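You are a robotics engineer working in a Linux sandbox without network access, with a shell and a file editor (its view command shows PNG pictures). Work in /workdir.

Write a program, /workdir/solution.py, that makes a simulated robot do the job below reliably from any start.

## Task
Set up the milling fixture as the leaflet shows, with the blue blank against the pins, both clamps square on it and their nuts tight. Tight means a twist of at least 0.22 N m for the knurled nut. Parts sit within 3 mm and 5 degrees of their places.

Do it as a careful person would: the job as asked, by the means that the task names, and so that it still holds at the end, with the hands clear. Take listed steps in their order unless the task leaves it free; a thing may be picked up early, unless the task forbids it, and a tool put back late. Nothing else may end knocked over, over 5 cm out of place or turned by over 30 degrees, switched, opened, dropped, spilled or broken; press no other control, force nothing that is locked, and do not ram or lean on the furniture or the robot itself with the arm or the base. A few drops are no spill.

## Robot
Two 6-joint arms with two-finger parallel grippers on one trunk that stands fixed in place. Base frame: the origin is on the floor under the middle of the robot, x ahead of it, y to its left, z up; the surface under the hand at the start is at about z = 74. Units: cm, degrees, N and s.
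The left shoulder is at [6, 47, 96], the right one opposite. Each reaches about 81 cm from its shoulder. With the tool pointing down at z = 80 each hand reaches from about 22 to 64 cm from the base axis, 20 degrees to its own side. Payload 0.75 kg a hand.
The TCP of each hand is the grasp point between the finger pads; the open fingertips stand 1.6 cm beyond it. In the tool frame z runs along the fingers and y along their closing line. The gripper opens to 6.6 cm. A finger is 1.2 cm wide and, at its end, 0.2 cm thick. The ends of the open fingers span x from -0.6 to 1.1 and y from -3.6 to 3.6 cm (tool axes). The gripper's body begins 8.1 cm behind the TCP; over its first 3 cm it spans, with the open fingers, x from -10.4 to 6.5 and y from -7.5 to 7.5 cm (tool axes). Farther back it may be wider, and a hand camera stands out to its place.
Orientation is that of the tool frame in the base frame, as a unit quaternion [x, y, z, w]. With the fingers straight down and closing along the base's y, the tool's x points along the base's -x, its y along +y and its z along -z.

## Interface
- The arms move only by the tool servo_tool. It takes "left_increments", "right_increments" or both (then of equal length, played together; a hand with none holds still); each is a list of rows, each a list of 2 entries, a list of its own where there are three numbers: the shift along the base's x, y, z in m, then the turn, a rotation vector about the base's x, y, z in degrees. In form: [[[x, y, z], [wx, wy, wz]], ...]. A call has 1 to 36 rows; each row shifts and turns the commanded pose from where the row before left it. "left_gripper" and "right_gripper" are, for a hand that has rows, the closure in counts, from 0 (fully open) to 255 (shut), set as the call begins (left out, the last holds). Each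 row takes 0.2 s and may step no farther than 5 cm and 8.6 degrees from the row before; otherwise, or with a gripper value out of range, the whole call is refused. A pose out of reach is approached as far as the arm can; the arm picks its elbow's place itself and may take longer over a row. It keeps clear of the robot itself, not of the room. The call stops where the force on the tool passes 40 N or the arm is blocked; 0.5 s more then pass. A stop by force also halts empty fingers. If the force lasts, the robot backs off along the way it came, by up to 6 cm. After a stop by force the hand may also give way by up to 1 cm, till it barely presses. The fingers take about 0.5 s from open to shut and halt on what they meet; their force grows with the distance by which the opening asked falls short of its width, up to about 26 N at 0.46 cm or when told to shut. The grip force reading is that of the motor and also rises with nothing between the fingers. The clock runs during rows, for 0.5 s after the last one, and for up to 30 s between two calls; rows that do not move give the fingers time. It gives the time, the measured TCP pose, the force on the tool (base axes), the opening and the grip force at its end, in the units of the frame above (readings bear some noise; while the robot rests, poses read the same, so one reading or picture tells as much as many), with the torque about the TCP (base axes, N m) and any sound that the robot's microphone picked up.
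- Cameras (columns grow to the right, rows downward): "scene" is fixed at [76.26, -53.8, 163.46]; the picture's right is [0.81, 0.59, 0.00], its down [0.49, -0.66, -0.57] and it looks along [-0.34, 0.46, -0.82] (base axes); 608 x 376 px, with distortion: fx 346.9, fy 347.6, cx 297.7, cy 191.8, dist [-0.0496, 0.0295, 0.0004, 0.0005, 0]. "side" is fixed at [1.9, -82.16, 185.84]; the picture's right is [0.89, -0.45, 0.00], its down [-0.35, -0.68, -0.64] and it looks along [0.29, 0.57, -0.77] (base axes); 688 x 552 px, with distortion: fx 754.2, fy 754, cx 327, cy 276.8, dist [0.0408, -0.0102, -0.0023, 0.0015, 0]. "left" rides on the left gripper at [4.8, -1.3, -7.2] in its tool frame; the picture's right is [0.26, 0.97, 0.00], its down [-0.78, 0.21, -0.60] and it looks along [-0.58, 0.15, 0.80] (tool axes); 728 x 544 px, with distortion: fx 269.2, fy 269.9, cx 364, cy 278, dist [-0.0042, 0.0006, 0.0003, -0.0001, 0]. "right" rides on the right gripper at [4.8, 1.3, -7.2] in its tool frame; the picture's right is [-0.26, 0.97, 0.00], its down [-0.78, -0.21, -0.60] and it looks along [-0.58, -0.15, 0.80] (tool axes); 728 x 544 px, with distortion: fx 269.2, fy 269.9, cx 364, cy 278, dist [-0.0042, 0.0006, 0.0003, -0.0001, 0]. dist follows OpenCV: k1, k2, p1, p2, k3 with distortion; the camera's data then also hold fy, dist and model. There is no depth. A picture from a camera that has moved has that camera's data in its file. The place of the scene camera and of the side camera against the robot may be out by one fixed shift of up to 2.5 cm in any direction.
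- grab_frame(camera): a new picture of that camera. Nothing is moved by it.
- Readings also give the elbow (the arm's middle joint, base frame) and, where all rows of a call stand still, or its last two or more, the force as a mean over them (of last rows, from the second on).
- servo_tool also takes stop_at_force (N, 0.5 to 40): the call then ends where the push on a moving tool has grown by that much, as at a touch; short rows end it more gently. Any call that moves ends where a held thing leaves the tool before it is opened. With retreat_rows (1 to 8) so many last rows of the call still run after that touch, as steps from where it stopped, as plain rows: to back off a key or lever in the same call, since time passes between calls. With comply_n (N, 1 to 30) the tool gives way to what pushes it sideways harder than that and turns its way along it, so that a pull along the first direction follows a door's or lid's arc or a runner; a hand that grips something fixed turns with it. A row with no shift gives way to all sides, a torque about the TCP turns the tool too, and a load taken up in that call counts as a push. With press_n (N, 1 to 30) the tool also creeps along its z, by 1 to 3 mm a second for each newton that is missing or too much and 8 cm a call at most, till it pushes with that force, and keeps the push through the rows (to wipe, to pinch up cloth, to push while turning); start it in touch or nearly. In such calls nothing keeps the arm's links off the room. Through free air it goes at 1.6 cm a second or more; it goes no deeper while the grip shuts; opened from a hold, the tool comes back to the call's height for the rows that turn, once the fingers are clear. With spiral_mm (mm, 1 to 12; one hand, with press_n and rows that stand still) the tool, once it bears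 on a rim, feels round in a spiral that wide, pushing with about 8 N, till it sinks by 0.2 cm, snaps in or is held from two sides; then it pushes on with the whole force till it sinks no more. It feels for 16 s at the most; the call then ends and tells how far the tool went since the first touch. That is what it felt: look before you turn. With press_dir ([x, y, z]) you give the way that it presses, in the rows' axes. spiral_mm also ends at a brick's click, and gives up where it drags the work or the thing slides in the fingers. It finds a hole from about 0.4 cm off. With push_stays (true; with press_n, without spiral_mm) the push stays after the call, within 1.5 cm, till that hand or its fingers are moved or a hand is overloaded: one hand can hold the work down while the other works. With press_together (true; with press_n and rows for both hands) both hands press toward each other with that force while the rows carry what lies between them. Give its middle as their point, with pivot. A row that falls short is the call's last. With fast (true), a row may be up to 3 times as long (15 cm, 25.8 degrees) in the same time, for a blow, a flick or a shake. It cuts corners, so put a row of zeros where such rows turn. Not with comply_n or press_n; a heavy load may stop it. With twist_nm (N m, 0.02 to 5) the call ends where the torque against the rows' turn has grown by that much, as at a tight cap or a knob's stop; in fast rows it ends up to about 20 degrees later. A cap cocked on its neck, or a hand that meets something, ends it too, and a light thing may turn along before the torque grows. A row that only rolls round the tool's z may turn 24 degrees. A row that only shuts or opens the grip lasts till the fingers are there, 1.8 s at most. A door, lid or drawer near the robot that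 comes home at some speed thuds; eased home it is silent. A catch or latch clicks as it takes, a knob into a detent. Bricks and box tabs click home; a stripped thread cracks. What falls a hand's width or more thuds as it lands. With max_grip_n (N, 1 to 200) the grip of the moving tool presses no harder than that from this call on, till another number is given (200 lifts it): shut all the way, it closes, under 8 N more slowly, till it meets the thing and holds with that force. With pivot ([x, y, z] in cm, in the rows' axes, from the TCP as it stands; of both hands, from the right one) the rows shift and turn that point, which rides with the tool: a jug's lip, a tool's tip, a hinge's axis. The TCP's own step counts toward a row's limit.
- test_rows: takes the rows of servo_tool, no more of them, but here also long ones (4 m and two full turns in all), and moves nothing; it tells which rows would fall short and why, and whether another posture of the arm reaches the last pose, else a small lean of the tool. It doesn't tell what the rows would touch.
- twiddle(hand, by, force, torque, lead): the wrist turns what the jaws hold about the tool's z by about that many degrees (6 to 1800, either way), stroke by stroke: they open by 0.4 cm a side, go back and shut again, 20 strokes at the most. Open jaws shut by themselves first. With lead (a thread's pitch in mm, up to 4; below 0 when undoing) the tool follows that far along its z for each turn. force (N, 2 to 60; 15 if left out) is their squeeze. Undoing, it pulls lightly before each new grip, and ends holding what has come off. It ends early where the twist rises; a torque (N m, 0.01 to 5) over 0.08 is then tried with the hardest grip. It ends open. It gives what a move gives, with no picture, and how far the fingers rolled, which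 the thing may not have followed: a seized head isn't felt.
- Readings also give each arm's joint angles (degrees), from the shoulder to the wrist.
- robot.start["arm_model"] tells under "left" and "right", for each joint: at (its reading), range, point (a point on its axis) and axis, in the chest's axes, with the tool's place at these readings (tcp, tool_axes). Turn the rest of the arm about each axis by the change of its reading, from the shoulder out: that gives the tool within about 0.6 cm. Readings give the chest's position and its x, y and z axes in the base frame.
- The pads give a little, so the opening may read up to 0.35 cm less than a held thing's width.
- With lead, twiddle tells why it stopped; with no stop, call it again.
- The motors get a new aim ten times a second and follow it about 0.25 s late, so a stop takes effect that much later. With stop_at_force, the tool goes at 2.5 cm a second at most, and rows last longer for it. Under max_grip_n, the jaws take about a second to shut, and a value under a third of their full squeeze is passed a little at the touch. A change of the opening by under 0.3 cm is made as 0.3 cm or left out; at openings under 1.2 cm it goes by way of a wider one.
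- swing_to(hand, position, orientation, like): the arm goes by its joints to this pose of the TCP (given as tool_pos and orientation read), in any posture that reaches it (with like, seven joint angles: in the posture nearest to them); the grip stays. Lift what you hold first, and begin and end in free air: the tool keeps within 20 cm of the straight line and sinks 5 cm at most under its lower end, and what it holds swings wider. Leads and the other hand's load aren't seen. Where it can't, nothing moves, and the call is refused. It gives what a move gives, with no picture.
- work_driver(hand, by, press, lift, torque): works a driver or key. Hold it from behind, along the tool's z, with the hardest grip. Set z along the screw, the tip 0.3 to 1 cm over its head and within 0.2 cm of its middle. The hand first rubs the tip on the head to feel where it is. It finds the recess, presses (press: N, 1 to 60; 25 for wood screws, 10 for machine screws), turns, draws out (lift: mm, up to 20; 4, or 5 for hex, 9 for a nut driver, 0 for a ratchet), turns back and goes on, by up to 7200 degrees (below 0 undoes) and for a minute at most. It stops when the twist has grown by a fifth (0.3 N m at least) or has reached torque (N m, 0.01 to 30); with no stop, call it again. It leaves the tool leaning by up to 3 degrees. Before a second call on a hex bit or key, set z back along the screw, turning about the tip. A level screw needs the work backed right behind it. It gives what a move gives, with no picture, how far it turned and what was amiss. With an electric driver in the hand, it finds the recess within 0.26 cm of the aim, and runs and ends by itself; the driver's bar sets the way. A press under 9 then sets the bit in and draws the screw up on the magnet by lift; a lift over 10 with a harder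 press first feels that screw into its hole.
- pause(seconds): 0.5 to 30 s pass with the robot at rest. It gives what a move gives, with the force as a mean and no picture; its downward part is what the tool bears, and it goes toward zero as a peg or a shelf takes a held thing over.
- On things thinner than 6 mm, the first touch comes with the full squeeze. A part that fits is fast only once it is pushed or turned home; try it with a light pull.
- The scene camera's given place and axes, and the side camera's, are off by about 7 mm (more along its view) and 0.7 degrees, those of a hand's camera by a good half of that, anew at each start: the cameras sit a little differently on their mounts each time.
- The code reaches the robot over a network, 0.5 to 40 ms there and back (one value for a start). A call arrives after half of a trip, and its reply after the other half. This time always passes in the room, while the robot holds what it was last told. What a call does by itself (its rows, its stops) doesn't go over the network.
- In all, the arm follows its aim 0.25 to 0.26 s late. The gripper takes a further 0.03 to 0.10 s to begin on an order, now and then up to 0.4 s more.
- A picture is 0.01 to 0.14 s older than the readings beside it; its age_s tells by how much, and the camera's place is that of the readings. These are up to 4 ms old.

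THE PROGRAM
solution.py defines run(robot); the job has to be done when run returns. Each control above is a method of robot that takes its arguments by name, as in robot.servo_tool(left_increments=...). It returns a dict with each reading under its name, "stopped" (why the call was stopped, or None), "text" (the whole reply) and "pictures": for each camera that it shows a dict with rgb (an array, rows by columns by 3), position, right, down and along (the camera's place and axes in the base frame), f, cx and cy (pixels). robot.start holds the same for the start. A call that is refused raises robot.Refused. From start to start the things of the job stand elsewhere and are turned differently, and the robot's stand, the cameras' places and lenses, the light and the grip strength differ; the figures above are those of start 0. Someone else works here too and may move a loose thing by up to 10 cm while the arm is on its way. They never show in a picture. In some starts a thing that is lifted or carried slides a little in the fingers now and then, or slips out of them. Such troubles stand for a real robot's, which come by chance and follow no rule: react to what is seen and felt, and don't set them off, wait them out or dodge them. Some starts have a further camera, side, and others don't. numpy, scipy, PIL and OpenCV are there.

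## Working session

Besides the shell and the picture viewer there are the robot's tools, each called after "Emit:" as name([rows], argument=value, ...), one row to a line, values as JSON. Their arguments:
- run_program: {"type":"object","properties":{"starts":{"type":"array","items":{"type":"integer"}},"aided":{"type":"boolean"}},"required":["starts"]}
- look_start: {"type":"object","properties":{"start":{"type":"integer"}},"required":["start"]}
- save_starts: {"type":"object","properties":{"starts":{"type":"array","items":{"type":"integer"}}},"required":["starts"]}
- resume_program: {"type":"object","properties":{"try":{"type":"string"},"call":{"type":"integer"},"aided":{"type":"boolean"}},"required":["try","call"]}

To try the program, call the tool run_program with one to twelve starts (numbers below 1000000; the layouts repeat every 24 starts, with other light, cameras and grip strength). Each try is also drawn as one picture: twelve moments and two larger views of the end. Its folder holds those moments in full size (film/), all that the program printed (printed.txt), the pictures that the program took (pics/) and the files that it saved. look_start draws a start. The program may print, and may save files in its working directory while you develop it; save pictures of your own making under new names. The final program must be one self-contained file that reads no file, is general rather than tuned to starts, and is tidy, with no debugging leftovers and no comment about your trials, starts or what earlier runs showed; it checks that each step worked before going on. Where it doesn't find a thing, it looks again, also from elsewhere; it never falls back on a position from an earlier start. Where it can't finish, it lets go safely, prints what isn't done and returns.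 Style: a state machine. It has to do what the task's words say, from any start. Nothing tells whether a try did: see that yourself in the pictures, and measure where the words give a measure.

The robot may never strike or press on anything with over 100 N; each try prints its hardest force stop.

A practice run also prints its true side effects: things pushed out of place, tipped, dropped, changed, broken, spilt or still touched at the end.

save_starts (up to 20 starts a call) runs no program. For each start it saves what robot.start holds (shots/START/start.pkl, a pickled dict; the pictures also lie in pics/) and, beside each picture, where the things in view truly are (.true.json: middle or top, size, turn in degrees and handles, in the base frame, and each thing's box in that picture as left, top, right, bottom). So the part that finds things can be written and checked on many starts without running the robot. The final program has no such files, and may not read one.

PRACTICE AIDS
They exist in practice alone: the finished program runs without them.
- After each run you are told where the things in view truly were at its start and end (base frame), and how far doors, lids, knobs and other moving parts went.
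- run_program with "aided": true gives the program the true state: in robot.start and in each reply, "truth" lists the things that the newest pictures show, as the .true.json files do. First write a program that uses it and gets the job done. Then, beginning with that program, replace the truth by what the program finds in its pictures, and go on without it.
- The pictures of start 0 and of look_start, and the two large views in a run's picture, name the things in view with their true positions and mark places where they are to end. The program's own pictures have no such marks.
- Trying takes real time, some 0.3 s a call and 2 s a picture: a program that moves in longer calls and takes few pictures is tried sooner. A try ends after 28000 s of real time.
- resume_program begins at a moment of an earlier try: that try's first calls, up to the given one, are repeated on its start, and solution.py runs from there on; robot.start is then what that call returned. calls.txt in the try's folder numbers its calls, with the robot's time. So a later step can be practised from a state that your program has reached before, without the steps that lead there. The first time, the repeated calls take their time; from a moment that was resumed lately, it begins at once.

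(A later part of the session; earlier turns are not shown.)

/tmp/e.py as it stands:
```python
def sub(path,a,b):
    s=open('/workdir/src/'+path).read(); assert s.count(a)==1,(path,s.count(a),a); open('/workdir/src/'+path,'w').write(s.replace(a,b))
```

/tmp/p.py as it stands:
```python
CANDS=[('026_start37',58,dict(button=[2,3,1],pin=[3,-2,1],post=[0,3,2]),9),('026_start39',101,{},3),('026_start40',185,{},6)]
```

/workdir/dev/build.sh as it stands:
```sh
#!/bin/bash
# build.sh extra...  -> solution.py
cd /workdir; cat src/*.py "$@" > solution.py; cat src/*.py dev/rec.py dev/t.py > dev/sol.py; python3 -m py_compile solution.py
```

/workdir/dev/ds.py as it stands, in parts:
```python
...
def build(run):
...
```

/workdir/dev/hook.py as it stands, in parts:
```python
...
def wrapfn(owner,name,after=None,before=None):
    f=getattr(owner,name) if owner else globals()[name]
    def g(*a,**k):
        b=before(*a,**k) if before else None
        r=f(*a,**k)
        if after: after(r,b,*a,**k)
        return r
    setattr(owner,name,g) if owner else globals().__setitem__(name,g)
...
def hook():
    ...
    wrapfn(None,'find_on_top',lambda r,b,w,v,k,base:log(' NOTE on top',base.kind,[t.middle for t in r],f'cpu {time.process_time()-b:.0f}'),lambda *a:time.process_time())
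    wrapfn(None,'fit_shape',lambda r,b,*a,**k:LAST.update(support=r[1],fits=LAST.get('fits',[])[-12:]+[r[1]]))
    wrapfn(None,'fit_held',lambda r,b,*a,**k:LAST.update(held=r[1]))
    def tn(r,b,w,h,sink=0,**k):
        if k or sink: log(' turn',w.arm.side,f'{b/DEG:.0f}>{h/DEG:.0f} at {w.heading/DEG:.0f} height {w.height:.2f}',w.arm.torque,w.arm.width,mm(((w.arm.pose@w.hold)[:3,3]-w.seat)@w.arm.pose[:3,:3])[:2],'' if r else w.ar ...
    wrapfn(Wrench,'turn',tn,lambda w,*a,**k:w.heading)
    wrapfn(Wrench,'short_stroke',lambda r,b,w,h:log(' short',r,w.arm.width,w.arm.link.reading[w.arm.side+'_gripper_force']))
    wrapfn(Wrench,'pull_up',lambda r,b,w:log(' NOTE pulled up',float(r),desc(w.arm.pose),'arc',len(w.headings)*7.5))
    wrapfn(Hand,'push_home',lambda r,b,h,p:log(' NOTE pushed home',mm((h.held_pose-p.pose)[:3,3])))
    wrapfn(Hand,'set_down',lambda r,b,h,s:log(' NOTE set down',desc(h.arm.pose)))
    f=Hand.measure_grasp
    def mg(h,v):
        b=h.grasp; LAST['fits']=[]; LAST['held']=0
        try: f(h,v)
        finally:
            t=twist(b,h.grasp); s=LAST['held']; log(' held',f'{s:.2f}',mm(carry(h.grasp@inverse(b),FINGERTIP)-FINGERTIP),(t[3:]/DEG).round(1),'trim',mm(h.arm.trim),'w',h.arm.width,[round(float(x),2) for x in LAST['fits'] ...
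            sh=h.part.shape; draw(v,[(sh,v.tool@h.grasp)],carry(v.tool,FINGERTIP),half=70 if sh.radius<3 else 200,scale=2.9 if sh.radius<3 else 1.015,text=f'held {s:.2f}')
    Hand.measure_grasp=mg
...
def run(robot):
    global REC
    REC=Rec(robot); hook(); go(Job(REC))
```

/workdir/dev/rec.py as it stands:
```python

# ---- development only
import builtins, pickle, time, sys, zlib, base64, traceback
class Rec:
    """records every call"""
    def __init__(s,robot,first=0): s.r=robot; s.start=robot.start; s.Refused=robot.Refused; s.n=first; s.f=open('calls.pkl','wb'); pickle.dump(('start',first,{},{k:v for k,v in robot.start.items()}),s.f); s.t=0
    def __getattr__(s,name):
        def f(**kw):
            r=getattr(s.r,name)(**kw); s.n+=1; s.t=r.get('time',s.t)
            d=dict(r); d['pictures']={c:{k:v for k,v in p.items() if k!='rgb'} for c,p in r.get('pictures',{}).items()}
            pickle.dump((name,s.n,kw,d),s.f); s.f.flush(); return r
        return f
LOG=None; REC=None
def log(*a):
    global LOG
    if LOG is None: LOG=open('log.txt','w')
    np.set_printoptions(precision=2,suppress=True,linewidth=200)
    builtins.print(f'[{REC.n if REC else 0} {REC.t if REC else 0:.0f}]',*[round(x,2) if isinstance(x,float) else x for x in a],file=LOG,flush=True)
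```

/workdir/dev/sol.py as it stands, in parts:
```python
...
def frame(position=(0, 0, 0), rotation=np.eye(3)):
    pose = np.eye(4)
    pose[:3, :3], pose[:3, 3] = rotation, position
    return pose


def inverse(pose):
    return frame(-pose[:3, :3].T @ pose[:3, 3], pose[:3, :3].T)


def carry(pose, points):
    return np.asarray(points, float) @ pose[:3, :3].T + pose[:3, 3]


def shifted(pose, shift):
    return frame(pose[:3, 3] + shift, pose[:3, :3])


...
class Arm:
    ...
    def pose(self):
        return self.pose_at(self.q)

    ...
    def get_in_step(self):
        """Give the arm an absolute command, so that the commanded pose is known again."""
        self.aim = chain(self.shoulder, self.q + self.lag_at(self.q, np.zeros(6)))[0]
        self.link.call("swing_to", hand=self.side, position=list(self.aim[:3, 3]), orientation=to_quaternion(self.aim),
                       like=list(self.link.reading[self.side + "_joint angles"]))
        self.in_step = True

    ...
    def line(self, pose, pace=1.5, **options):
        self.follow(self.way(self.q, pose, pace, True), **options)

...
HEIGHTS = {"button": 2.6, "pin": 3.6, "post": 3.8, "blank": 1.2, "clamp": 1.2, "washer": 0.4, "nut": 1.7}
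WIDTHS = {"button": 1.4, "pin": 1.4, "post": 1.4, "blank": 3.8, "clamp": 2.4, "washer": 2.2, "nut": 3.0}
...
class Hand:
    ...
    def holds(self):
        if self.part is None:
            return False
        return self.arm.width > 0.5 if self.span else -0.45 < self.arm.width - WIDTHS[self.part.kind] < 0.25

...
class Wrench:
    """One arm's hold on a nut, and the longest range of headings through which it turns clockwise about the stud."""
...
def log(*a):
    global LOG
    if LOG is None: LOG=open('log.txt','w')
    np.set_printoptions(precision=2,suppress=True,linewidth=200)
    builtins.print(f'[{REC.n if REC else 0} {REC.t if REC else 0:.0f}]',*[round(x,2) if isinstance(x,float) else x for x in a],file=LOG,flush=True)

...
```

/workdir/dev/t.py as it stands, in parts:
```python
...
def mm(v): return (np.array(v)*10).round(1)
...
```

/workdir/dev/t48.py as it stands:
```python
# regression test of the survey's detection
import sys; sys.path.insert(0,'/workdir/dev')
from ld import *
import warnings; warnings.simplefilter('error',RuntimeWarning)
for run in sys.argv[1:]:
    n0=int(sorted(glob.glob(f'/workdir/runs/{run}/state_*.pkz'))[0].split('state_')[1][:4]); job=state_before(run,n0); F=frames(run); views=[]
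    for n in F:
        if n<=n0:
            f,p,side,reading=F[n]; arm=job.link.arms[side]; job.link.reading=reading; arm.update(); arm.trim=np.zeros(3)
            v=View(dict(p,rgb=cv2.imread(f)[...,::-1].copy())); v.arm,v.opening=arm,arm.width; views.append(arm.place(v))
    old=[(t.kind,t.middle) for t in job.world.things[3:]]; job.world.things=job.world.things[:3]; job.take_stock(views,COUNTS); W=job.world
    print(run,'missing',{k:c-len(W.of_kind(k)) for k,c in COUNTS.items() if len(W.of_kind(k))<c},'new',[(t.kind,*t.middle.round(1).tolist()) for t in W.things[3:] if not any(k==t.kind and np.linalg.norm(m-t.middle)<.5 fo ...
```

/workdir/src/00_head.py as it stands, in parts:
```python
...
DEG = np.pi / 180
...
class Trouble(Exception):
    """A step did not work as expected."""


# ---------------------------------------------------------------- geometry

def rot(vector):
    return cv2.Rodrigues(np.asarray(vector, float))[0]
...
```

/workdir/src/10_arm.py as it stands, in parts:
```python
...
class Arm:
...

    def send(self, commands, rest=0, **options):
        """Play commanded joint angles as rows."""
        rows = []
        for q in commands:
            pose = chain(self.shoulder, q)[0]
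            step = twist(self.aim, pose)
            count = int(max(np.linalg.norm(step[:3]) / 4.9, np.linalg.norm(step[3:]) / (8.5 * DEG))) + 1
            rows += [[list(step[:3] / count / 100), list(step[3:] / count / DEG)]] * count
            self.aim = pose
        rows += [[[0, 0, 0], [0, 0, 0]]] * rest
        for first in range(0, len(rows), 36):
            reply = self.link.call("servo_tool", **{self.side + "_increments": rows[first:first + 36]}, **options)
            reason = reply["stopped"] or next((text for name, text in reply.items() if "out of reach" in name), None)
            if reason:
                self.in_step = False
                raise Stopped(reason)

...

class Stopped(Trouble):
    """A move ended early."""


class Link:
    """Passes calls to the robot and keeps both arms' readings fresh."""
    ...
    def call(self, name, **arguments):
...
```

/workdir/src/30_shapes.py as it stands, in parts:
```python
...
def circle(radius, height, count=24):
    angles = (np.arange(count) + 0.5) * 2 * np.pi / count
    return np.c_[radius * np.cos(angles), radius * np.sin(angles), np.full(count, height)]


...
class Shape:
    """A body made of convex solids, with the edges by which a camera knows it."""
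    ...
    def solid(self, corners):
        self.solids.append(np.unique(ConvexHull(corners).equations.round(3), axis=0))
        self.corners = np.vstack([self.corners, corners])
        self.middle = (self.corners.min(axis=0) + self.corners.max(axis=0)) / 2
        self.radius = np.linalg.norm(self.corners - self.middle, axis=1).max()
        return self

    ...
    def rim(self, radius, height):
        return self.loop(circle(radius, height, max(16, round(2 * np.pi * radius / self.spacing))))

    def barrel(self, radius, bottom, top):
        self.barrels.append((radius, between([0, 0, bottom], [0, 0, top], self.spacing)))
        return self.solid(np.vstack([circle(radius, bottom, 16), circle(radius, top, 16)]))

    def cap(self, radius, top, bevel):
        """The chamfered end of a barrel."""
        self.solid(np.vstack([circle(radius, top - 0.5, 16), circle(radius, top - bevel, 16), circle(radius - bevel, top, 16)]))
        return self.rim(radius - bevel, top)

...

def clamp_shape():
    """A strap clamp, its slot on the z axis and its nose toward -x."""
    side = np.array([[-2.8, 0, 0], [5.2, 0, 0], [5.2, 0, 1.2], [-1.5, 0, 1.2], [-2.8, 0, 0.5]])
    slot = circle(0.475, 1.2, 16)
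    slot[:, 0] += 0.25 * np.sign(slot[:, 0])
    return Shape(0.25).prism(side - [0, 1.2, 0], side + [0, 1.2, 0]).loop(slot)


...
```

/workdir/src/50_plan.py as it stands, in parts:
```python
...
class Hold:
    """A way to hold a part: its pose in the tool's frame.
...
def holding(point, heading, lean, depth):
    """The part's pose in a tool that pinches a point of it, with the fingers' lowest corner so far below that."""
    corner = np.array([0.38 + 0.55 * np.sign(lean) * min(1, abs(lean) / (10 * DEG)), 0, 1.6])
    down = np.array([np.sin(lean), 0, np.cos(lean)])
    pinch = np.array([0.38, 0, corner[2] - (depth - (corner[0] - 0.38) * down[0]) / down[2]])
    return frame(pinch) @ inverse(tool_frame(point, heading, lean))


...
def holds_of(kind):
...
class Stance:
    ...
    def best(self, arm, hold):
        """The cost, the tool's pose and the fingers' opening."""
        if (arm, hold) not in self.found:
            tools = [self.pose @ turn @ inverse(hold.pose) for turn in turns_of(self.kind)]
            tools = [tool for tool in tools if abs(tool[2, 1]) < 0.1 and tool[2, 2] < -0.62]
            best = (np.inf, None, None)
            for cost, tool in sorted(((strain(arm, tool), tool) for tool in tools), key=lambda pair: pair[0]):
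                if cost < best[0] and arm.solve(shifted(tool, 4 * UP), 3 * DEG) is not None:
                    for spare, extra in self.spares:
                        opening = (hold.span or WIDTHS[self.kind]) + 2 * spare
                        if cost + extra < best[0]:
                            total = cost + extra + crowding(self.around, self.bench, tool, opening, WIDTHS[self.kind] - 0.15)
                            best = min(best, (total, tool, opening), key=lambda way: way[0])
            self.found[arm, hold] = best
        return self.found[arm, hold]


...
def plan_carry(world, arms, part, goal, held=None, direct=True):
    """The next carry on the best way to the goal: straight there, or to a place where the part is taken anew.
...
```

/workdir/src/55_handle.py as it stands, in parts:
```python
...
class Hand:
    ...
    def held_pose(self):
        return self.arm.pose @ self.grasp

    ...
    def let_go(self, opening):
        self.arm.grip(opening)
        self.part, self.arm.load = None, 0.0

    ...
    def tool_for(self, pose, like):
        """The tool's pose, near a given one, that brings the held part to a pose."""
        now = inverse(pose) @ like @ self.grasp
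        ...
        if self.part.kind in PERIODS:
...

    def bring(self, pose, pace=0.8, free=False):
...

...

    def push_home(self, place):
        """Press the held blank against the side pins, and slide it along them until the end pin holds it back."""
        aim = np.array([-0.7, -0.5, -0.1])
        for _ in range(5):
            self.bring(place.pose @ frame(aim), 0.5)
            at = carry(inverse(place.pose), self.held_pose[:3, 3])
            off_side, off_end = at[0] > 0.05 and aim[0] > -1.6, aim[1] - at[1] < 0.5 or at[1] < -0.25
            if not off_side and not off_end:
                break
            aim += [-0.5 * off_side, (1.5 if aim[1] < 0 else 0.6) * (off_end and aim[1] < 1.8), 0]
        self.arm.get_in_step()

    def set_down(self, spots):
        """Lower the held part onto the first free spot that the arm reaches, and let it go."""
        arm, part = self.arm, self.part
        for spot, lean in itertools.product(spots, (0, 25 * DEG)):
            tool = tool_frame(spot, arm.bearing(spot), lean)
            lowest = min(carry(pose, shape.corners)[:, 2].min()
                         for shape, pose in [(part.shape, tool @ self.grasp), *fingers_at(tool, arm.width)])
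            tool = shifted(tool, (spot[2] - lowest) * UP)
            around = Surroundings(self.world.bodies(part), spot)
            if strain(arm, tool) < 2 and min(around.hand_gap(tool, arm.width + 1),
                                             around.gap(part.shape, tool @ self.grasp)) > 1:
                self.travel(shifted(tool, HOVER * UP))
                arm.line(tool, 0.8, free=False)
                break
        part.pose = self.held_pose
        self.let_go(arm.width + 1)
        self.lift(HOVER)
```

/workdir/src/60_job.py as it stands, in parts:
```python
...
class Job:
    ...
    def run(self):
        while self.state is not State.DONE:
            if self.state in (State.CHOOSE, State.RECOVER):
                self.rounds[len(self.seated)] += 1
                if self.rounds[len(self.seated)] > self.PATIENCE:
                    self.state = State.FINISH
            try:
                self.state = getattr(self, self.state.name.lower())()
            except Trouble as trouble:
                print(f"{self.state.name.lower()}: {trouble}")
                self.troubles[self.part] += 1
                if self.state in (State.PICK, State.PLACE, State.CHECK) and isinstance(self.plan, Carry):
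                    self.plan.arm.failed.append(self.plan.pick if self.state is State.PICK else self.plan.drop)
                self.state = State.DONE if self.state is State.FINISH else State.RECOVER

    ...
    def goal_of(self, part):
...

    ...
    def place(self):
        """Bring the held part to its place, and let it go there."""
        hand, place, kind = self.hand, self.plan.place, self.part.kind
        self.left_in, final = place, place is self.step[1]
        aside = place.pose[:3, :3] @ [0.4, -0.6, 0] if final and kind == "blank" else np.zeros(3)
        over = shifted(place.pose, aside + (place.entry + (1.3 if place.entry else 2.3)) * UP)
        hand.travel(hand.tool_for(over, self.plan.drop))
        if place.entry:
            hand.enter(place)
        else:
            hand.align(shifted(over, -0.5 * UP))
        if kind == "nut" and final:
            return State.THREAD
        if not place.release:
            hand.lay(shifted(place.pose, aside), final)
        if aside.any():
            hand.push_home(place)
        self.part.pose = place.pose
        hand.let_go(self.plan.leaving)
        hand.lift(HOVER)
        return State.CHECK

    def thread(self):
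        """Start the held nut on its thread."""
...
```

View /workdir/runs/032_start63/film.png

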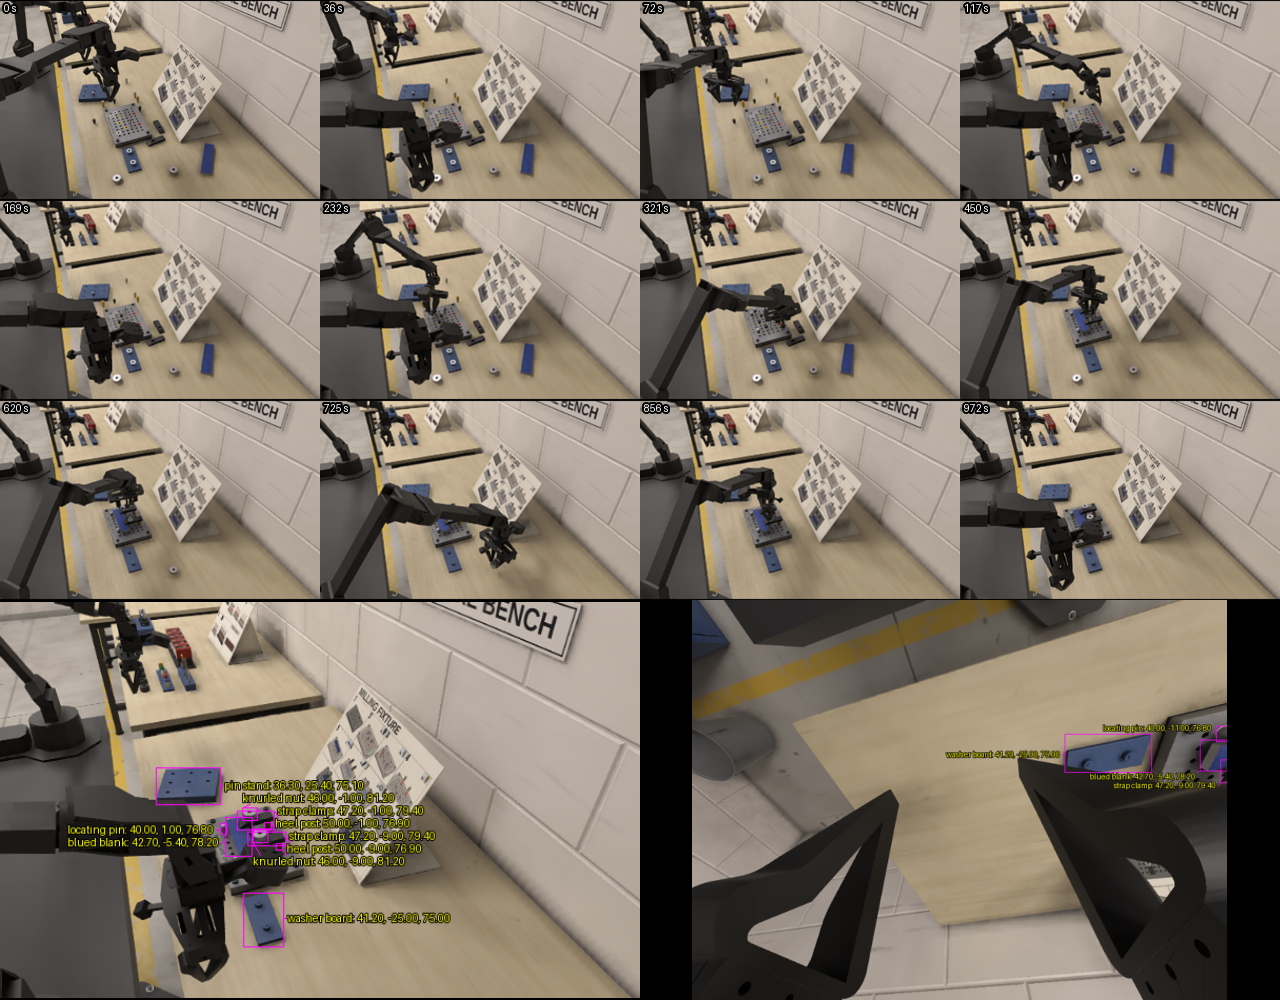

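```bash
cd /workdir; for s in 60 61 62 63; do echo "## $s"; awk '/===== 8 blank/{b=""} {b=b"\n"$0} /===== 9/{if(!d){print b; d=1}}' runs/032_start$s/log.txt | grep -e ===== -e brought -e pushed -e PLACED -e aligned| cut -c1-170; grep -e "pulled up" -e "PLACED3 blank" -e "PLACED3 clamp" runs/032_start$s/log.txt | cut -c1-150; done
```

```text
## 60
[230 352] ===== 8 blank [31.95  0.39 74.62] left cost 0.6 open 5.2/4.9 pick [31.95  0.01 75.82] h-90 l0 drop [43.33  9.19 79.43] h-90 l0  cpu 0
[240 366]  aligned [0.2 0.2 1.2] [-0.2 -0.3 -0.1] F [ 0.5 -0.1  0.4]
[241 367]  brought [ 1.5 -1.2  2.2] [-0.3 -0.4 -0.1] F [-1.1  0.6 -0.1]
[244 370]  brought [-0.2  0.7  0.9] [-0.1 -0.2 -0.1] F [0.  1.4 3.6]
[245 371]  brought [6.1 2.3 1.1] [-0.3 -0.9  0.1] F [ 9.7 -6.1 -2.9]
[246 373]  brought [ 5.2 -8.6  4.1] [-1.8 -1.7 -0.1] F [ 13.8 -14.7  -8. ]
[247 374]  NOTE pushed home [-1.2  0.6  3.3]
[250 376]  see PLACED1 blank 0.93 [0.2 0.3 0. ] -0.2
[250 376] ===== 9 clamp [44.33 -6.73 74.63] right cost 4.1 open 3.8/3.8 pick [44.51 -6.78 75.83] h-16 l0 drop [31.5  -0.82 75.83] h90 l0 RELAY cpu 1
[482 797]  NOTE pulled up 0.49 [47.12 13.56 82.56] h-33 l0 arc 307.5
[618 1057]  NOTE pulled up 0.47 [46.94  5.62 82.61] h-39 l-0 arc 307.5
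[627 1070]  see PLACED3 blank 0.77 [0.8 0.1 0. ] -0.2
[627 1070]  see PLACED3 clamp 0.65 [ 0.1 -0.   0. ] 0.7
[627 1070]  see PLACED3 clamp 0.58 [-0.3 -1.1  0. ] 0.2
## 61
[236 354] ===== 8 blank [30.49 -1.4  74.64] left cost 0.7 open 5.2/4.9 pick [30.49 -1.4  76.05] h-79 l18 drop [42.46  9.57 79.61] h-90 l18  cpu 0
[246 368]  aligned [ 1.8 -1.9  3.6] [-0.5 -0.5  0.2] F [ 5.5 -5.2 -3.7]
[247 369]  brought [ 0.6 -1.7  0.8] [-0.4 -0.2 -0.2] F [-1.   0.8 -1.2]
[249 371]  brought [-0.6 -0.2 -0.1] [-0.1 -0.1 -0.2] F [ 0.6 -0.5  6.5]
[250 372]  brought [6.  2.1 0.5] [-0.3 -0.6  0.2] F [ 9.2 -4.8 -3.9]
[251 374]  brought [ 5.2 -8.7  3.2] [-1.3 -1.3 -0. ] F [ 12.1 -14.   -6.4]
[252 375]  NOTE pushed home [-1.5  1.   2.7]
[255 377]  see PLACED1 blank 0.89 [ 0.1 -2.5  0. ] -0.3
[261 387]  see PLACED3 blank 0.85 [ 0.4 -0.1  0. ] -0.3
[261 387] ===== 9 clamp [42.67 -5.49 74.61] right cost 5.3 open 3.8/3.8 pick [41.57 -5.97 76.02] h24 l18 drop [30.4  -3.04 76.01] h-22 l18 RELAY cpu 1
[261 387]  see PLACED3 blank 0.85 [ 0.4 -0.1  0. ] -0.3
[505 831]  NOTE pulled up 0.5 [46.16 13.64 82.49] h-33 l-0 arc 307.5
[653 1097]  NOTE pulled up 0.51 [46.11  5.6  82.48] h-40 l0 arc 307.5
[662 1108]  see PLACED3 blank 0.79 [ 0.7 -0.8  0. ] -0.2
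[662 1108]  see PLACED3 clamp 0.67 [-0.5 -0.6  0. ] 0.8
[662 1108]  see PLACED3 clamp 0.59 [-1.3 -0.3  0. ] 0.3
## 62
[233 342] ===== 8 blank [ 63.58 -28.52  74.55] right cost 2.5 open 5.2/4.9 pick [ 63.58 -28.52  75.96] h-48 l18 drop [48.13 -4.93 79.54] h90 l18  cpu 0
[242 359]  aligned [-0.4  0.6  0.2] [ 0.1 -0.1  0.1] F [-1.6 -1.8 -0.5]
[243 360]  brought [-0.3  0.5  0.8] [0.  0.1 0.1] F [-1.2 -1.2  0.8]
[244 361]  brought [-0.8  0.5  1. ] [ 0.2 -0.1  0.3] F [1.7 1.4 7.6]
[245 363]  brought [ 6.3 -3.2  1.1] [ 0.2 -0.5 -0.2] F [10.8  5.5 -2.8]
[246 365]  brought [ 6.9 -8.4  1.1] [ 0.  -0.6 -0.5] F [-4.7 -8.5  1.9]
[247 366]  NOTE pushed home [-0.2  1.7  0.1]
[250 368]  see PLACED1 blank 0.90 [-0.3  0.9  0. ] -0.2
[250 368] ===== DRAG clamp [ 62.6  -15.26  74.56] right 1.91 [ 62.82 -12.23  76.98] h31 l32 [ 0.97 -5.92  0.  ]
[262 391] ===== DRAG clamp [ 63.8  -19.61  74.49] right 1.38 [ 63.93 -19.35  76.91] h26 l25 [-2.97 -5.21  0.  ]
[274 413] ===== 9 clamp [ 36.36 -18.27  74.52] right cost 1.2 open 3.8/3.5 pick [ 36.55 -18.55  75.94] h124 l40 drop [52.37 -0.71 80.76] h0 l40  cpu 0
[500 776]  NOTE pulled up 0.53 [51.4  -0.93 82.62] h52 l35 arc 112.5
[652 1026]  NOTE pulled up 0.58 [51.51 -8.85 82.57] h46 l25 arc 172.5
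[661 1038]  see PLACED3 blank 0.74 [ 0.5 -0.1  0. ] 0.1
[661 1038]  see PLACED3 clamp 0.61 [-0.5 -0.2  0. ] 1.5
[661 1038]  see PLACED3 clamp 0.65 [ 0.2 -0.8  0. ] 0.2
## 63
[235 335] ===== 8 blank [ 68.8  -35.81  74.52] right cost 2.9 open 5.2/4.9 pick [ 68.7  -35.94  75.97] h53 l25 drop [42.42 -5.27 79.57] h90 l25  cpu 0
[246 355]  aligned [0.7 1.  1. ] [ 0.4 -0.  -0.1] F [ 2.7  3.4 -3.1]
[247 356]  brought [1.1 0.9 2.5] [ 0.4 -0.3 -0.3] F [ 0.8 -0.7 -0.1]
[248 357]  brought [0.2 0.2 0.7] [ 0.1 -0.1  0. ] F [-4.3 -3.6  2.4]
[249 359]  brought [ 6.4 -1.6  1.1] [ 0.2 -0.8 -0.3] F [ 7.5  3.2 -3.7]
[250 360]  brought [ 7.8 -7.9  0.8] [-0.4 -0.3 -0.9] F [-4.  -9.4  3.7]
[251 362]  brought [12.6 -8.3  1. ] [-0.1 -1.1 -1. ] F [ 6.1  0.7 -1.7]
[252 364]  brought [17.1 -9.5  1.8] [ 0.2 -1.5 -1.5] F [13.4  5.2 -4. ]
[253 364]  NOTE pushed home [ 0.6 -0.6  0.8]
[256 367]  see PLACED1 blank 0.91 [ 0.7 -1.4  0. ] -0.8
[256 367] ===== 9 clamp [ 57.98 -11.87  74.57] right cost 2.1 open 3.8/3.5 pick [ 57.98 -11.95  76.02] h90 l30 drop [46.93 -0.9  80.78] h0 l30  cpu 0
[466 714]  NOTE pulled up 0.48 [45.78 -0.94 82.7 ] h55 l25 arc 157.5
[603 957]  NOTE pulled up 0.49 [46.02 -8.62 82.4 ] h50 l-0 arc 307.5
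[612 968]  see PLACED3 blank 0.77 [ 1.4 -2.2  0. ] -0.6
[612 968]  see PLACED3 clamp 0.65 [-0.2 -0.5  0. ] 1.2
[612 968]  see PLACED3 clamp 0.68 [0.3 0.  0. ] 0.5
```

```bash
cd /workdir; python3 - <<'E'
exec(open('/tmp/e.py').read())
s=open('/workdir/src/55_handle.py').read()
a=s.index('    def push_home'); b=s.index('    def set_down')
new='''    def push_home(self, place, opening):
        """Slide the held blank along the side pins to the end pin, let go, and push it flush with one finger."""
        arm = self.arm
        for beyond in (-0.5, 1.0, 1.6, 2.2):
            self.bring(place.pose @ frame([-0.6, beyond, -0.1]), 0.5)
            reached = carry(inverse(place.pose), self.held_pose[:3, 3])[1]
            if -0.1 < reached < beyond - 0.5:
                break
        arm.get_in_step()
        centred = self.tool_for(place.pose, arm.pose)
        self.let_go(opening)
        play = (opening - WIDTHS["blank"]) / 2
        for push in ([-play - 0.8, 0.6, 0], [-0.1, 0, 0]):
            arm.line(shifted(centred, place.pose[:3, :3] @ push), 0.5, free=False)

'''
open('/workdir/src/55_handle.py','w').write(s[:a]+new+s[b:])
sub('60_job.py','''        if aside.any():
            hand.push_home(place)
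        self.part.pose = place.pose
        hand.let_go(self.plan.leaving)
''','''        self.part.pose = place.pose
        if aside.any():
            hand.push_home(place, self.plan.leaving)
        else:
            hand.let_go(self.plan.leaving)
''')
s=open('dev/hook.py').read()
s=s.replace("""    wrapfn(Hand,'push_home',lambda r,b,h,p:log(' NOTE pushed home',mm((h.held_pose-p.pose)[:3,3])))
""","")
open('dev/hook.py','w').write(s)
E
cat dev/x31.py; sed -n 60,80p dev/t.py; grep -h "===== 8" runs/032_start6*/log.txt | cut -c1-60;  grep -h "===== 8" runs/030_start*/log.txt | cut -c1-150
```

```text
def run(robot):
    job,c=resume_any(robot,CANDS); DROP=c[2]; hook(); done=set(); tr=Hand.travel; log(c)
    def travel(h,goal,**k):
        if h.part and job.state is State.PLACE and h.part.kind in DROP and h.part.kind not in done and job.plan.place is job.step[1]:
            done.add(h.part.kind); tr(h,shifted(goal,np.array(DROP[h.part.kind])),**k); h.arm.grip(h.arm.width+1.5); h.arm.grip(0); log('NOTE DROPPED',h.part.kind); raise Stopped('dropped on purpose')
        return tr(h,goal,**k)
    Hand.travel=travel; ch=Job.choose
    Job.choose=lambda j:State.DONE if len(j.seated)>=c[3] else ch(j)
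    go(job)
            p=list(robot.start['pictures'].values())[0]; q=list(r_at(c).get('pictures',{}).values())
            d+=abs(p['f']-q[0]['f'])*100 if q else 1e3
        if best is None or d<best[0]: best=(d,c)
    c=best[1]; return resume(robot,f'{c[0]}/state_{c[1]:04d}.pkz',c[1]),c
def r_at(c):
    f=open(f'/workdir/runs/{c[0]}/calls.pkl','rb')
    while True:
        name,n,kw,r=pickle.load(f)
        if n==c[1]: return r
[210 315] ===== 8 blank [ 59.58 -20.77  74.5 ] right cost 5.
[225 338] ===== 8 blank [31.64  8.98 74.62] left cost 0.6 op
[228 348] ===== 8 blank [31.87  4.03 74.59] left cost 0.6 op
[230 352] ===== 8 blank [31.95  0.39 74.62] left cost 0.6 op
[188 278] ===== 8 blank [ 54.81 -22.32  74.58] right cost 4.
[206 306] ===== 8 blank [ 55.6  -23.68  74.54] right cost 4.
[219 326] ===== 8 blank [31.54  1.3  74.56] left cost 0.5 op
[236 354] ===== 8 blank [30.49 -1.4  74.64] left cost 0.7 op
[233 342] ===== 8 blank [ 63.58 -28.52  74.55] right cost 2.
[235 335] ===== 8 blank [ 68.8  -35.81  74.52] right cost 2.
[231 372] ===== 8 blank [ 65.25 -41.79  74.64] right cost 0.3 open 5.2/4.9 pick [ 65.25 -41.78  76.05] h57 l18 drop [ 37.68 -15.03  79.64] h90 l18  cp
[256 408] ===== 8 blank [ 37.91 -15.    78.23] right cost 0.1 open 5.2/4.9 pick [ 37.91 -14.62  79.43] h89 l0 drop [ 37.68 -14.65  79.43] h90 l0  cpu 
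[282 442] ===== 8 blank [ 37.92 -15.    78.23] right cost 0.1 open 5.2/4.9 pick [ 37.93 -14.62  79.43] h89 l0 drop [ 37.68 -14.65  79.43] h90 l0  cpu 
[217 300] ===== 8 blank [ 67.55 -20.02  74.65] right cost 5.5 open 5.2/5.2 pick [ 67.02 -19.96  76.07] h-7 l40 drop [29.   13.47 76.05] h90 l40 RELAY 
[234 329] ===== 8 blank [29.07 14.   74.59] left cost 0.1 open 5.2/4.9 pick [29.07 13.62 75.79] h-90 l0 drop [42.7   9.85 79.42] h-89 l0  cpu 0
[229 347] ===== 8 blank [ 61.01 -30.79  74.48] right cost 1.0 open 5.2/4.9 pick [ 61.01 -30.78  75.89] h92 l18 drop [47.88 -0.56 79.56] h90 l18  cpu 0
[273 443] ===== 8 blank [ 65.73 -25.14  74.57] right cost 5.4 open 5.2/5.2 pick [ 65.53 -25.5   76.01] h62 l35 drop [41.5   1.09 76.04] h90 l35 RELAY 
[287 465] ===== 8 blank [41.47  1.75 74.64] left cost 0.7 open 5.2/4.9 pick [41.47  1.91 76.09] h-90 l25 drop [52.67  4.87 79.64] h-90 l25  cpu 0
[230 372] ===== 8 blank [ 68.63 -28.33  74.53] right cost 2.5 open 5.2/4.9 pick [ 68.47 -28.31  75.97] h-7 l25 drop [ 42.31 -10.09  79.58] h-90 l25  c
[272 451] ===== 8 blank [ 66.02 -41.69  74.39] right cost 6.3 open 5.2/4.9 pick [ 66.33 -41.19  75.84] h58 l35 drop [52.87 -0.11 79.55] h89 l35  cpu 0
[298 489] ===== 8 blank [53.22 -0.64 78.11] right cost 10.3 open 5.2/4.9 pick [53.23 -0.05 79.55] h89 l35 drop [52.87 -0.11 79.55] h89 l35  cpu 0
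[323 523] ===== 8 blank [53.38 -0.61 78.11] right cost 10.5 open 5.2/4.9 pick [53.4  -0.02 79.55] h89 l35 drop [52.87 -0.11 79.55] h89 l35  cpu 0
[352 560] ===== 8 blank [53.31 -0.59 78.11] right cost 10.4 open 5.2/4.9 pick [53.32 -0.   79.55] h89 l35 drop [52.87 -0.11 79.55] h89 l35  cpu 0
[380 597] ===== 8 blank [53.37 -0.6  78.11] right cost 10.4 open 5.2/4.9 pick [53.38 -0.01 79.55] h89 l35 drop [52.87 -0.11 79.55] h89 l35  cpu 0
[408 633] ===== 8 blank [53.38 -0.61 78.11] right cost 10.5 open 5.2/4.9 pick [53.39 -0.01 79.55] h89 l35 drop [52.87 -0.11 79.55] h89 l35  cpu 0
[433 667] ===== 8 blank [53.26 -0.6  78.11] right cost 10.3 open 5.2/4.9 pick [53.27 -0.01 79.55] h89 l35 drop [52.87 -0.11 79.55] h89 l35  cpu 0
[460 702] ===== 8 blank [53.34 -0.61 78.11] right cost 10.3 open 5.2/4.9 pick [53.35 -0.01 79.55] h89 l35 drop [52.87 -0.11 79.55] h89 l35  cpu 0
[485 735] ===== 8 blank [53.23 -0.59 78.11] right cost 10.1 open 5.2/4.9 pick [53.24 -0.   79.55] h89 l35 drop [52.87 -0.11 79.55] h89 l35  cpu 0
[510 769] ===== 8 blank [53.29 -0.59 78.11] right cost 10.3 open 5.2/4.9 pick [53.3   0.   79.55] h89 l35 drop [52.87 -0.11 79.55] h89 l35  cpu 0
[535 803] ===== 8 blank [53.37 -0.6  78.11] right cost 10.4 open 5.2/4.9 pick [53.39 -0.01 79.55] h89 l35 drop [52.87 -0.11 79.55] h89 l35  cpu 0
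[561 837] ===== 8 blank [53.35 -0.6  78.11] right cost 10.4 open 5.2/4.9 pick [53.36 -0.01 79.55] h89 l35 drop [52.87 -0.11 79.55] h89 l35  cpu 0
[210 305] ===== 8 blank [59.01 -3.27 74.54] right cost 6.4 open 5.2/5.2 pick [58.81 -3.76 75.96] h68 l40 drop [31.7  -1.49 76.01] h112 l40 RELAY cpu 0
[225 328] ===== 8 blank [31.53 -0.78 74.53] left cost 0.0 open 5.2/4.9 pick [31.68 -1.13 75.73] h-68 l0 drop [43.28  9.55 79.38] h-90 l0  cpu 0
```

```bash
cd /workdir; cat > dev/exp.sh <<'E'
#!/bin/bash
cd /workdir; sed '/^def run(robot):/,$d' dev/hook.py > /tmp/h.py; echo "CANDS=$1" > /tmp/p.py; bash dev/build.sh dev/rec.py dev/t.py /tmp/h.py /tmp/p.py dev/x31.py
E
bash dev/exp.sh "[('030_start49',272,{},9),('030_start44',231,{},9),('032_start63',235,{},9),('032_start61',236,{},9)]"; ls runs/030_start49/state_027* runs/030_start44/state_023* runs/032_start63/state_023* runs/032_start61/state_023*
```

```text
runs/030_start44/state_0231.pkz
runs/030_start49/state_0272.pkz
runs/032_start61/state_0230.pkz
runs/032_start61/state_0236.pkz
runs/032_start63/state_0235.pkz
```

Emit:
resume_program(try="030_start49", call=272)

```text
start 49: the program ran to its end; ended at 486 s after 24 calls; force stops 0; side effects: none; picture: runs/033_start49/film.png
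truly, at the start (base frame, cm): rest button middle [47.6, 15.6, 75.3], turned -57.0 degrees; rest button middle [43.9, 4.2, 75.3], turned -64.0 degrees; rest button middle [43.9, -3.4, 75.3], turned 7.0 degrees; locating pin middle [43.9, 35.9, 75.8], turned 137.0 degrees; locating pin middle [40.6, 17.8, 75.8], turned 178.0 degrees; locating pin middle [52.4, 16.6, 75.8], turned 46.0 degrees; heel post middle [65.0, 26.0, 75.9], turned -45.0 degrees; heel post middle [68.1, 13.8, 75.9], turned 102.0 degrees; blued blank middle [70.3, -40.3, 74.6], turned 76.0 degrees; strap clamp middle [54.8, -16.2, 74.6], turned 75.0 degrees; thick washer middle [44.9, -24.1, 75.9], turned -86.0 degrees; strap clamp middle [59.1, -30.9, 74.6], turned -13.0 degrees; thick washer middle [45.3, -30.1, 75.9], turned -86.0 degrees; knurled nut middle [45.2, -42.2, 74.8], turned 112.0 degrees; knurled nut middle [51.7, -33.0, 74.8], turned -16.0 degrees; washer board middle [45.1, -27.1, 75.0], turned -86.0 degrees
truly, at the end (base frame, cm): rest button middle [54.0, -4.0, 76.3], turned -105.0 degrees; rest button middle [54.0, 4.0, 76.3], turned -45.0 degrees; rest button middle [52.0, 0.0, 76.3], turned 20.0 degrees; locating pin middle [50.0, -6.0, 76.8], turned 45.0 degrees; locating pin middle [50.0, 6.0, 76.8], turned -166.0 degrees; locating pin middle [52.0, 8.0, 76.8], turned 33.0 degrees; heel post middle [60.0, -4.0, 76.9], turned 15.0 degrees; heel post middle [60.0, 4.0, 76.9], turned 75.0 degrees; blued blank middle [52.5, -0.2, 78.2], turned 90.0 degrees; strap clamp middle [54.8, -16.2, 74.6], turned 75.0 degrees; thick washer middle [44.9, -24.1, 75.9], turned -86.0 degrees; strap clamp middle [59.1, -30.9, 74.6], turned -13.0 degrees; thick washer middle [45.3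, -30.1, 75.9], turned -86.0 degrees; knurled nut middle [45.2, -42.2, 74.8], turned 112.0 degrees; knurled nut middle [51.7, -33.0, 74.8], turned -16.0 degrees; pin stand middle [54.0, 27.0, 75.1], turned -90.0 degrees
```

Emit:
resume_program(try="032_start63", call=235)

```text
start 63: the program ran to its end; ended at 366 s after 20 calls; force stops 0; side effects: none; picture: runs/034_start63/film.png
truly, at the start (base frame, cm): rest button middle [31.7, 1.4, 75.3], turned -172.0 degrees; rest button middle [54.2, 2.8, 75.3], turned -40.0 degrees; rest button middle [44.1, 13.3, 75.3], turned 22.0 degrees; locating pin middle [55.2, 29.8, 75.8], turned -98.0 degrees; locating pin middle [55.4, 14.3, 75.8], turned 55.0 degrees; locating pin middle [34.9, 21.1, 76.6], turned -107.0 degrees; heel post middle [55.5, 9.9, 75.9], turned 33.0 degrees; heel post middle [38.1, 12.1, 75.9], turned -49.0 degrees; blued blank middle [68.8, -35.9, 74.6], turned 53.0 degrees; strap clamp middle [58.1, -12.0, 74.6], turned 0.0 degrees; thick washer middle [41.3, -22.0, 75.9], turned -93.0 degrees; strap clamp middle [53.6, -19.6, 74.6], turned -84.0 degrees; thick washer middle [41.1, -28.0, 75.9], turned -93.0 degrees; knurled nut middle [33.7, -32.3, 74.8], turned -118.0 degrees; knurled nut middle [53.9, -36.4, 74.8], turned -83.0 degrees; washer board middle [41.2, -25.0, 75.0], turned -93.0 degrees
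truly, at the end (base frame, cm): rest button middle [42.0, -5.0, 76.3], turned 174.0 degrees; rest button middle [44.0, -1.0, 76.3], turned -54.0 degrees; rest button middle [44.0, -9.0, 76.3], turned 79.0 degrees; locating pin middle [40.0, -11.0, 76.8], turned -105.0 degrees; locating pin middle [42.0, 3.0, 76.8], turned 44.0 degrees; locating pin middle [40.0, 1.0, 76.8], turned 117.0 degrees; heel post middle [50.0, -1.0, 76.9], turned 15.0 degrees; heel post middle [50.0, -9.0, 76.9], turned -18.0 degrees; blued blank middle [42.5, -5.1, 78.2], turned 90.0 degrees; strap clamp middle [58.1, -12.0, 74.6], turned 0.0 degrees; thick washer middle [41.3, -22.0, 75.9], turned -93.0 degrees; strap clamp middle [53.6, -19.6, 74.6], turned -84.0 degrees; thick washer middle [41.1, -28.0, 75.9], turned -93.0 degrees; knurled nut middle [33.7, -32.3, 74.8], turned -118.0 degrees; knurled nut middle [53.9, -36.4, 74.8], turned -83.0 degrees; washer board middle [41.2, -25.0, 75.0], turned -93.0 degrees
```

```bash
cd /workdir; for r in $(ls runs | tail -2); do echo $r; cut -c1-170 runs/$r/log.txt; done
```

```text
033_start49
[272 0] ('030_start49', 272, {}, 9)
[272 0] ===== 8 blank [ 66.02 -41.69  74.39] right cost 6.3 open 5.2/4.9 pick [ 66.33 -41.19  75.84] h58 l35 drop [52.87 -0.11 79.55] h89 l35  cpu 0
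[274 456]  see PICK blank 0.95 [0.2 1.  0. ] -0.0 trim [0. 0. 0.]
[278 461]  took [-1.2 -1.5 -0.7] w 3.76
[280 467]  at [0.7 4.  4.2]
[281 467]  held 0.77 [-0.9 -0.2 -0.6] [ 0.  -0.3  0.1] trim [0. 0. 0.] w 3.76 
[284 470]  aligned [2.4 3.1 5.9] [ 0.7 -0.4 -0.2] F [ 6.3  4.2 -2. ]
[285 472]  brought [1.7 2.9 4.8] [ 0.8 -0.6  0. ] F [ 0.6  1.  -0.7]
[288 474]  brought [1.3 1.2 0.8] [ 0.5 -0.2 -0.4] F [3.3 1.3 5.8]
[289 476]  brought [ 5.4 -2.2  1.3] [ 0.4 -0.9 -0.3] F [ 9.3  7.2 -4.8]
[290 479]  brought [ 7.  -7.4  1.4] [-0.3 -0.1 -0.3] F [ -9.4 -11.1   3.6]
[296 486]  see PLACED1 blank 0.90 [-1.  -0.4  0. ] 0.0
034_start63
[235 0] ('032_start63', 235, {}, 9)
[235 0] ===== 8 blank [ 68.8  -35.81  74.52] right cost 2.9 open 5.2/4.9 pick [ 68.7  -35.94  75.97] h53 l25 drop [42.42 -5.27 79.57] h90 l25  cpu 0
[237 339]  see PICK blank 0.95 [0.1 1.5 0.3] 0.0 trim [0. 0. 0.]
[240 344]  took [-0.4 -0.2 -0.1] w 3.75
[243 352]  held 0.87 [ 0.2 -0.4 -0.7] [-0.  -0.   0.1] trim [-0.1 -0.   0. ] w 3.75 
[245 354]  aligned [-0.2  0.5  0.4] [0.1 0.2 0.1] F [ 2.9  2.5 -4.7]
[246 356]  brought [1.2 0.2 1.9] [ 0.2 -0.1 -0.1] F [ 1.   0.  -0.1]
[247 357]  brought [ 0.3 -0.2  1. ] [ 0.1 -0.  -0. ] F [ 0.  -1.8  3.5]
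[248 358]  brought [ 5.6 -2.1  1.3] [ 0.  -0.4 -0.5] F [ 7.1  4.2 -3.8]
[249 360]  brought [ 7.2 -7.9  1.1] [-0.5  0.  -0.8] F [ -6.6 -10.8   5.2]
[255 366]  see PLACED1 blank 0.92 [-0.8  0.5  0. ] -0.3
```

```bash
cd /workdir; bash dev/build.sh; awk 'length>120{print FILENAME":"FNR": "$0}' src/*.py; python3 -m pyflakes solution.py 2>&1 | head; python3 - <<'E'
import re,collections
s=open('/workdir/solution.py').read()
names=re.findall(r'^\s*def (\w+)',s,re.M)+re.findall(r'\b([A-Z][A-Z_]{2,})\b',s)
c=collections.Counter(re.findall(r'\w+',s)); print([n for n in set(names) if c[n]<2])
E
```

```text
src/10_arm.py:220:         self.link.call("servo_tool", **{self.side + "_increments": rows}, press_n=force, press_dir=[0, 0, -1], **options)
src/30_shapes.py:56:         self.solid(np.vstack([circle(radius, top - 0.5, 16), circle(radius, top - bevel, 16), circle(radius - bevel, top, 16)]))
src/30_shapes.py:162:     "nut": Shape(0.25).barrel(0.9, 0, 0.58).barrel(1.51, 0.58, 1.64).cap(1.51, 1.7, 0.06).rim(1.51, 0.58).rim(0.48, 1.7),
src/42_find.py:69:     ways = [(frame(-shape.middle * [1, 1, 0]), {"board": 0.8, "stand": 2.2, "clamp": 0.8}.get(kind) or HEIGHTS[kind], turns)]
src/42_find.py:223:     """Things of a kind that have fallen on the plate or the stand; their colour tells little, so every pose is tried."""
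src/50_plan.py:67:             holds += [Hold(holding([along, 0, 0], heading * DEG, lean, 0.56) @ lying, cost + (7 if span else 1), True, span)
src/50_plan.py:123:                             total = cost + extra + crowding(self.around, self.bench, tool, opening, WIDTHS[self.kind] - 0.15)
src/50_plan.py:255:             cost += (picks[0][0] if picks else 20 - length * np.cos(swerve * DEG)) + 0.15 * length + 2 * max(0, 1.5 - gap)
src/60_job.py:149:             self.plan = plan_carry(self.world, self.arms, self.part, self.goal_of(self.part), direct=self.part.kind == kind)
src/60_job.py:259:         ways = [(Wrench(self.world, arm, nut, place, hold.pose), hold.cost) for arm in self.arms for hold in holds_of("nut")]
python3.13: No module named pyflakes
['TM_CCOEFF_NORMED', 'INTER_LINEAR', 'MORPH_OPEN', 'inspect', 'recover', 'BORDER_CONSTANT', 'finish']
```

```bash
cd /workdir; python3 - <<'E'
exec(open('/tmp/e.py').read())
sub('10_arm.py','''        self.link.call("servo_tool", **{self.side + "_increments": rows}, press_n=force, press_dir=[0, 0, -1], **options)
''','''        self.servo(rows, press_n=force, press_dir=[0, 0, -1], **options)
''')
sub('10_arm.py','''            reply = self.link.call("servo_tool", **{self.side + "_increments": rows[first:first + 36]}, **options)
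''','''            reply = self.servo(rows[first:first + 36], **options)
''')
sub('10_arm.py','''    def send(self, commands''','''    def servo(self, rows, **options):
        return self.link.call("servo_tool", **{self.side + "_increments": rows}, **options)

    def send(self, commands''')
sub('10_arm.py','''class Stopped(Trouble):
    """A move ended early."""


''','')
sub('00_head.py','''    """A step did not work as expected."""
''','''    """A step did not work as expected."""


class Stopped(Trouble):
    """A move ended early."""
''')
sub('30_shapes.py','''        self.solid(np.vstack([circle(radius, top - 0.5, 16), circle(radius, top - bevel, 16), circle(radius - bevel, top, 16)]))
        return self.rim(radius - bevel, top)
''','''        rings = [circle(radius, top - 0.5, 16), circle(radius, top - bevel, 16), circle(radius - bevel, top, 16)]
        return self.solid(np.vstack(rings)).rim(radius - bevel, top)
''')
sub('30_shapes.py','''    "nut": Shape(0.25).barrel(0.9, 0, 0.58).barrel(1.51, 0.58, 1.64).cap(1.51, 1.7, 0.06).rim(1.51, 0.58).rim(0.48, 1.7),
''','''    "nut": nut_shape(),
''')
sub('30_shapes.py','''def clamp_shape():''','''def nut_shape():
    """A knurled disc on a hub."""
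    shape = Shape(0.25).barrel(0.9, 0, 0.58).barrel(1.51, 0.58, 1.64)
    return shape.cap(1.51, 1.7, 0.06).rim(1.51, 0.58).rim(0.48, 1.7)


def clamp_shape():''')
sub('42_find.py','''    ways = [(frame(-shape.middle * [1, 1, 0]), {"board": 0.8, "stand": 2.2, "clamp": 0.8}.get(kind) or HEIGHTS[kind], turns)]
''','''    height = {**HEIGHTS, "board": 0.8, "stand": 2.2, "clamp": 0.8}[kind]
    ways = [(frame(-shape.middle * [1, 1, 0]), height, turns)]
''')
sub('42_find.py','''have fallen on the plate or the stand; their colour tells little, so every pose is tried.''','''have fallen on the plate or the stand; colour tells little there, so all poses are tried.''')
sub('42_find.py','''Things of a kind that have fallen on the plate or the stand;''','''Things of a kind that lie on the plate or the stand;''')
sub('50_plan.py','''            holds += [Hold(holding([along, 0, 0], heading * DEG, lean, 0.56) @ lying, cost + (7 if span else 1), True, span)
                      for along, heading, span in ways]
''','''            for along, heading, span in ways:
                pose = holding([along, 0, 0], heading * DEG, lean, 0.56) @ lying
                holds.append(Hold(pose, cost + (7 if span else 1), True, span))
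''')
sub('50_plan.py','''            best = (np.inf, None, None)
            for cost, tool in sorted(((strain''','''            best, width = (np.inf, None, None), WIDTHS[self.kind]
            for cost, tool in sorted(((strain''')
sub('50_plan.py','''                        opening = (hold.span or WIDTHS[self.kind]) + 2 * spare
''','''                        opening = (hold.span or width) + 2 * spare
''')
sub('50_plan.py','''tool, opening, WIDTHS[self.kind] - 0.15)''','''tool, opening, width - 0.15)''')
sub('50_plan.py','''            cost += (picks[0][0] if picks else 20 - length * np.cos(swerve * DEG)) + 0.15 * length + 2 * max(0, 1.5 - gap)
''','''            cost += picks[0][0] if picks else 20 - length * np.cos(swerve * DEG)
            cost += 0.15 * length + 2 * max(0, 1.5 - gap)
''')
sub('60_job.py','''            self.plan = plan_carry(self.world, self.arms, self.part, self.goal_of(self.part), direct=self.part.kind == kind)
''','''            goal = self.goal_of(self.part)
            self.plan = plan_carry(self.world, self.arms, self.part, goal, direct=self.part.kind == kind)
''')
sub('60_job.py','''        ways = [(Wrench(self.world, arm, nut, place, hold.pose), hold.cost) for arm in self.arms for hold in holds_of("nut")]
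''','''        ways = [(Wrench(self.world, arm, nut, place, hold.pose), hold.cost)
                for arm in self.arms for hold in holds_of("nut")]
''')
sub('60_job.py','''            except Trouble as trouble:''','''            except (Trouble, np.linalg.LinAlgError) as trouble:''')
E
awk 'length>120{print FILENAME":"FNR": "$0}' src/*.py;  bash dev/build.sh dev/rec.py dev/t.py; (cd dev; python3 dry.py 013_start{4,5} 2>&1 | tail -4) & python3 dev/t48.py 032_start6{0,1}; wait; bash dev/build.sh dev/rec.py dev/t.py dev/hook.py
```

```text
032_start60 missing {} new []
013_start4 20s sim 704 buL18 buL18 buL30 piL18 piL18 piL0(9)>f piR40 poL35 poL-40(6) blR40(8)>f blL25 clR0(4)>f clL25 clR25 waR35(5) waR18(4) nuR35 [l142] nuR18 [r128]
013_start5 16s sim 648 buL18 buL25 buL18 piL18 piL18 piL18 poL18 poL18 drag9(2) blR18(5)>f blL0 clR0(4)>f clL0 clR0(4)>f clL10 waL35(5) waR30(5) nuR45 [l308] nuR30 [l308]
032_start61 missing {} new []
```

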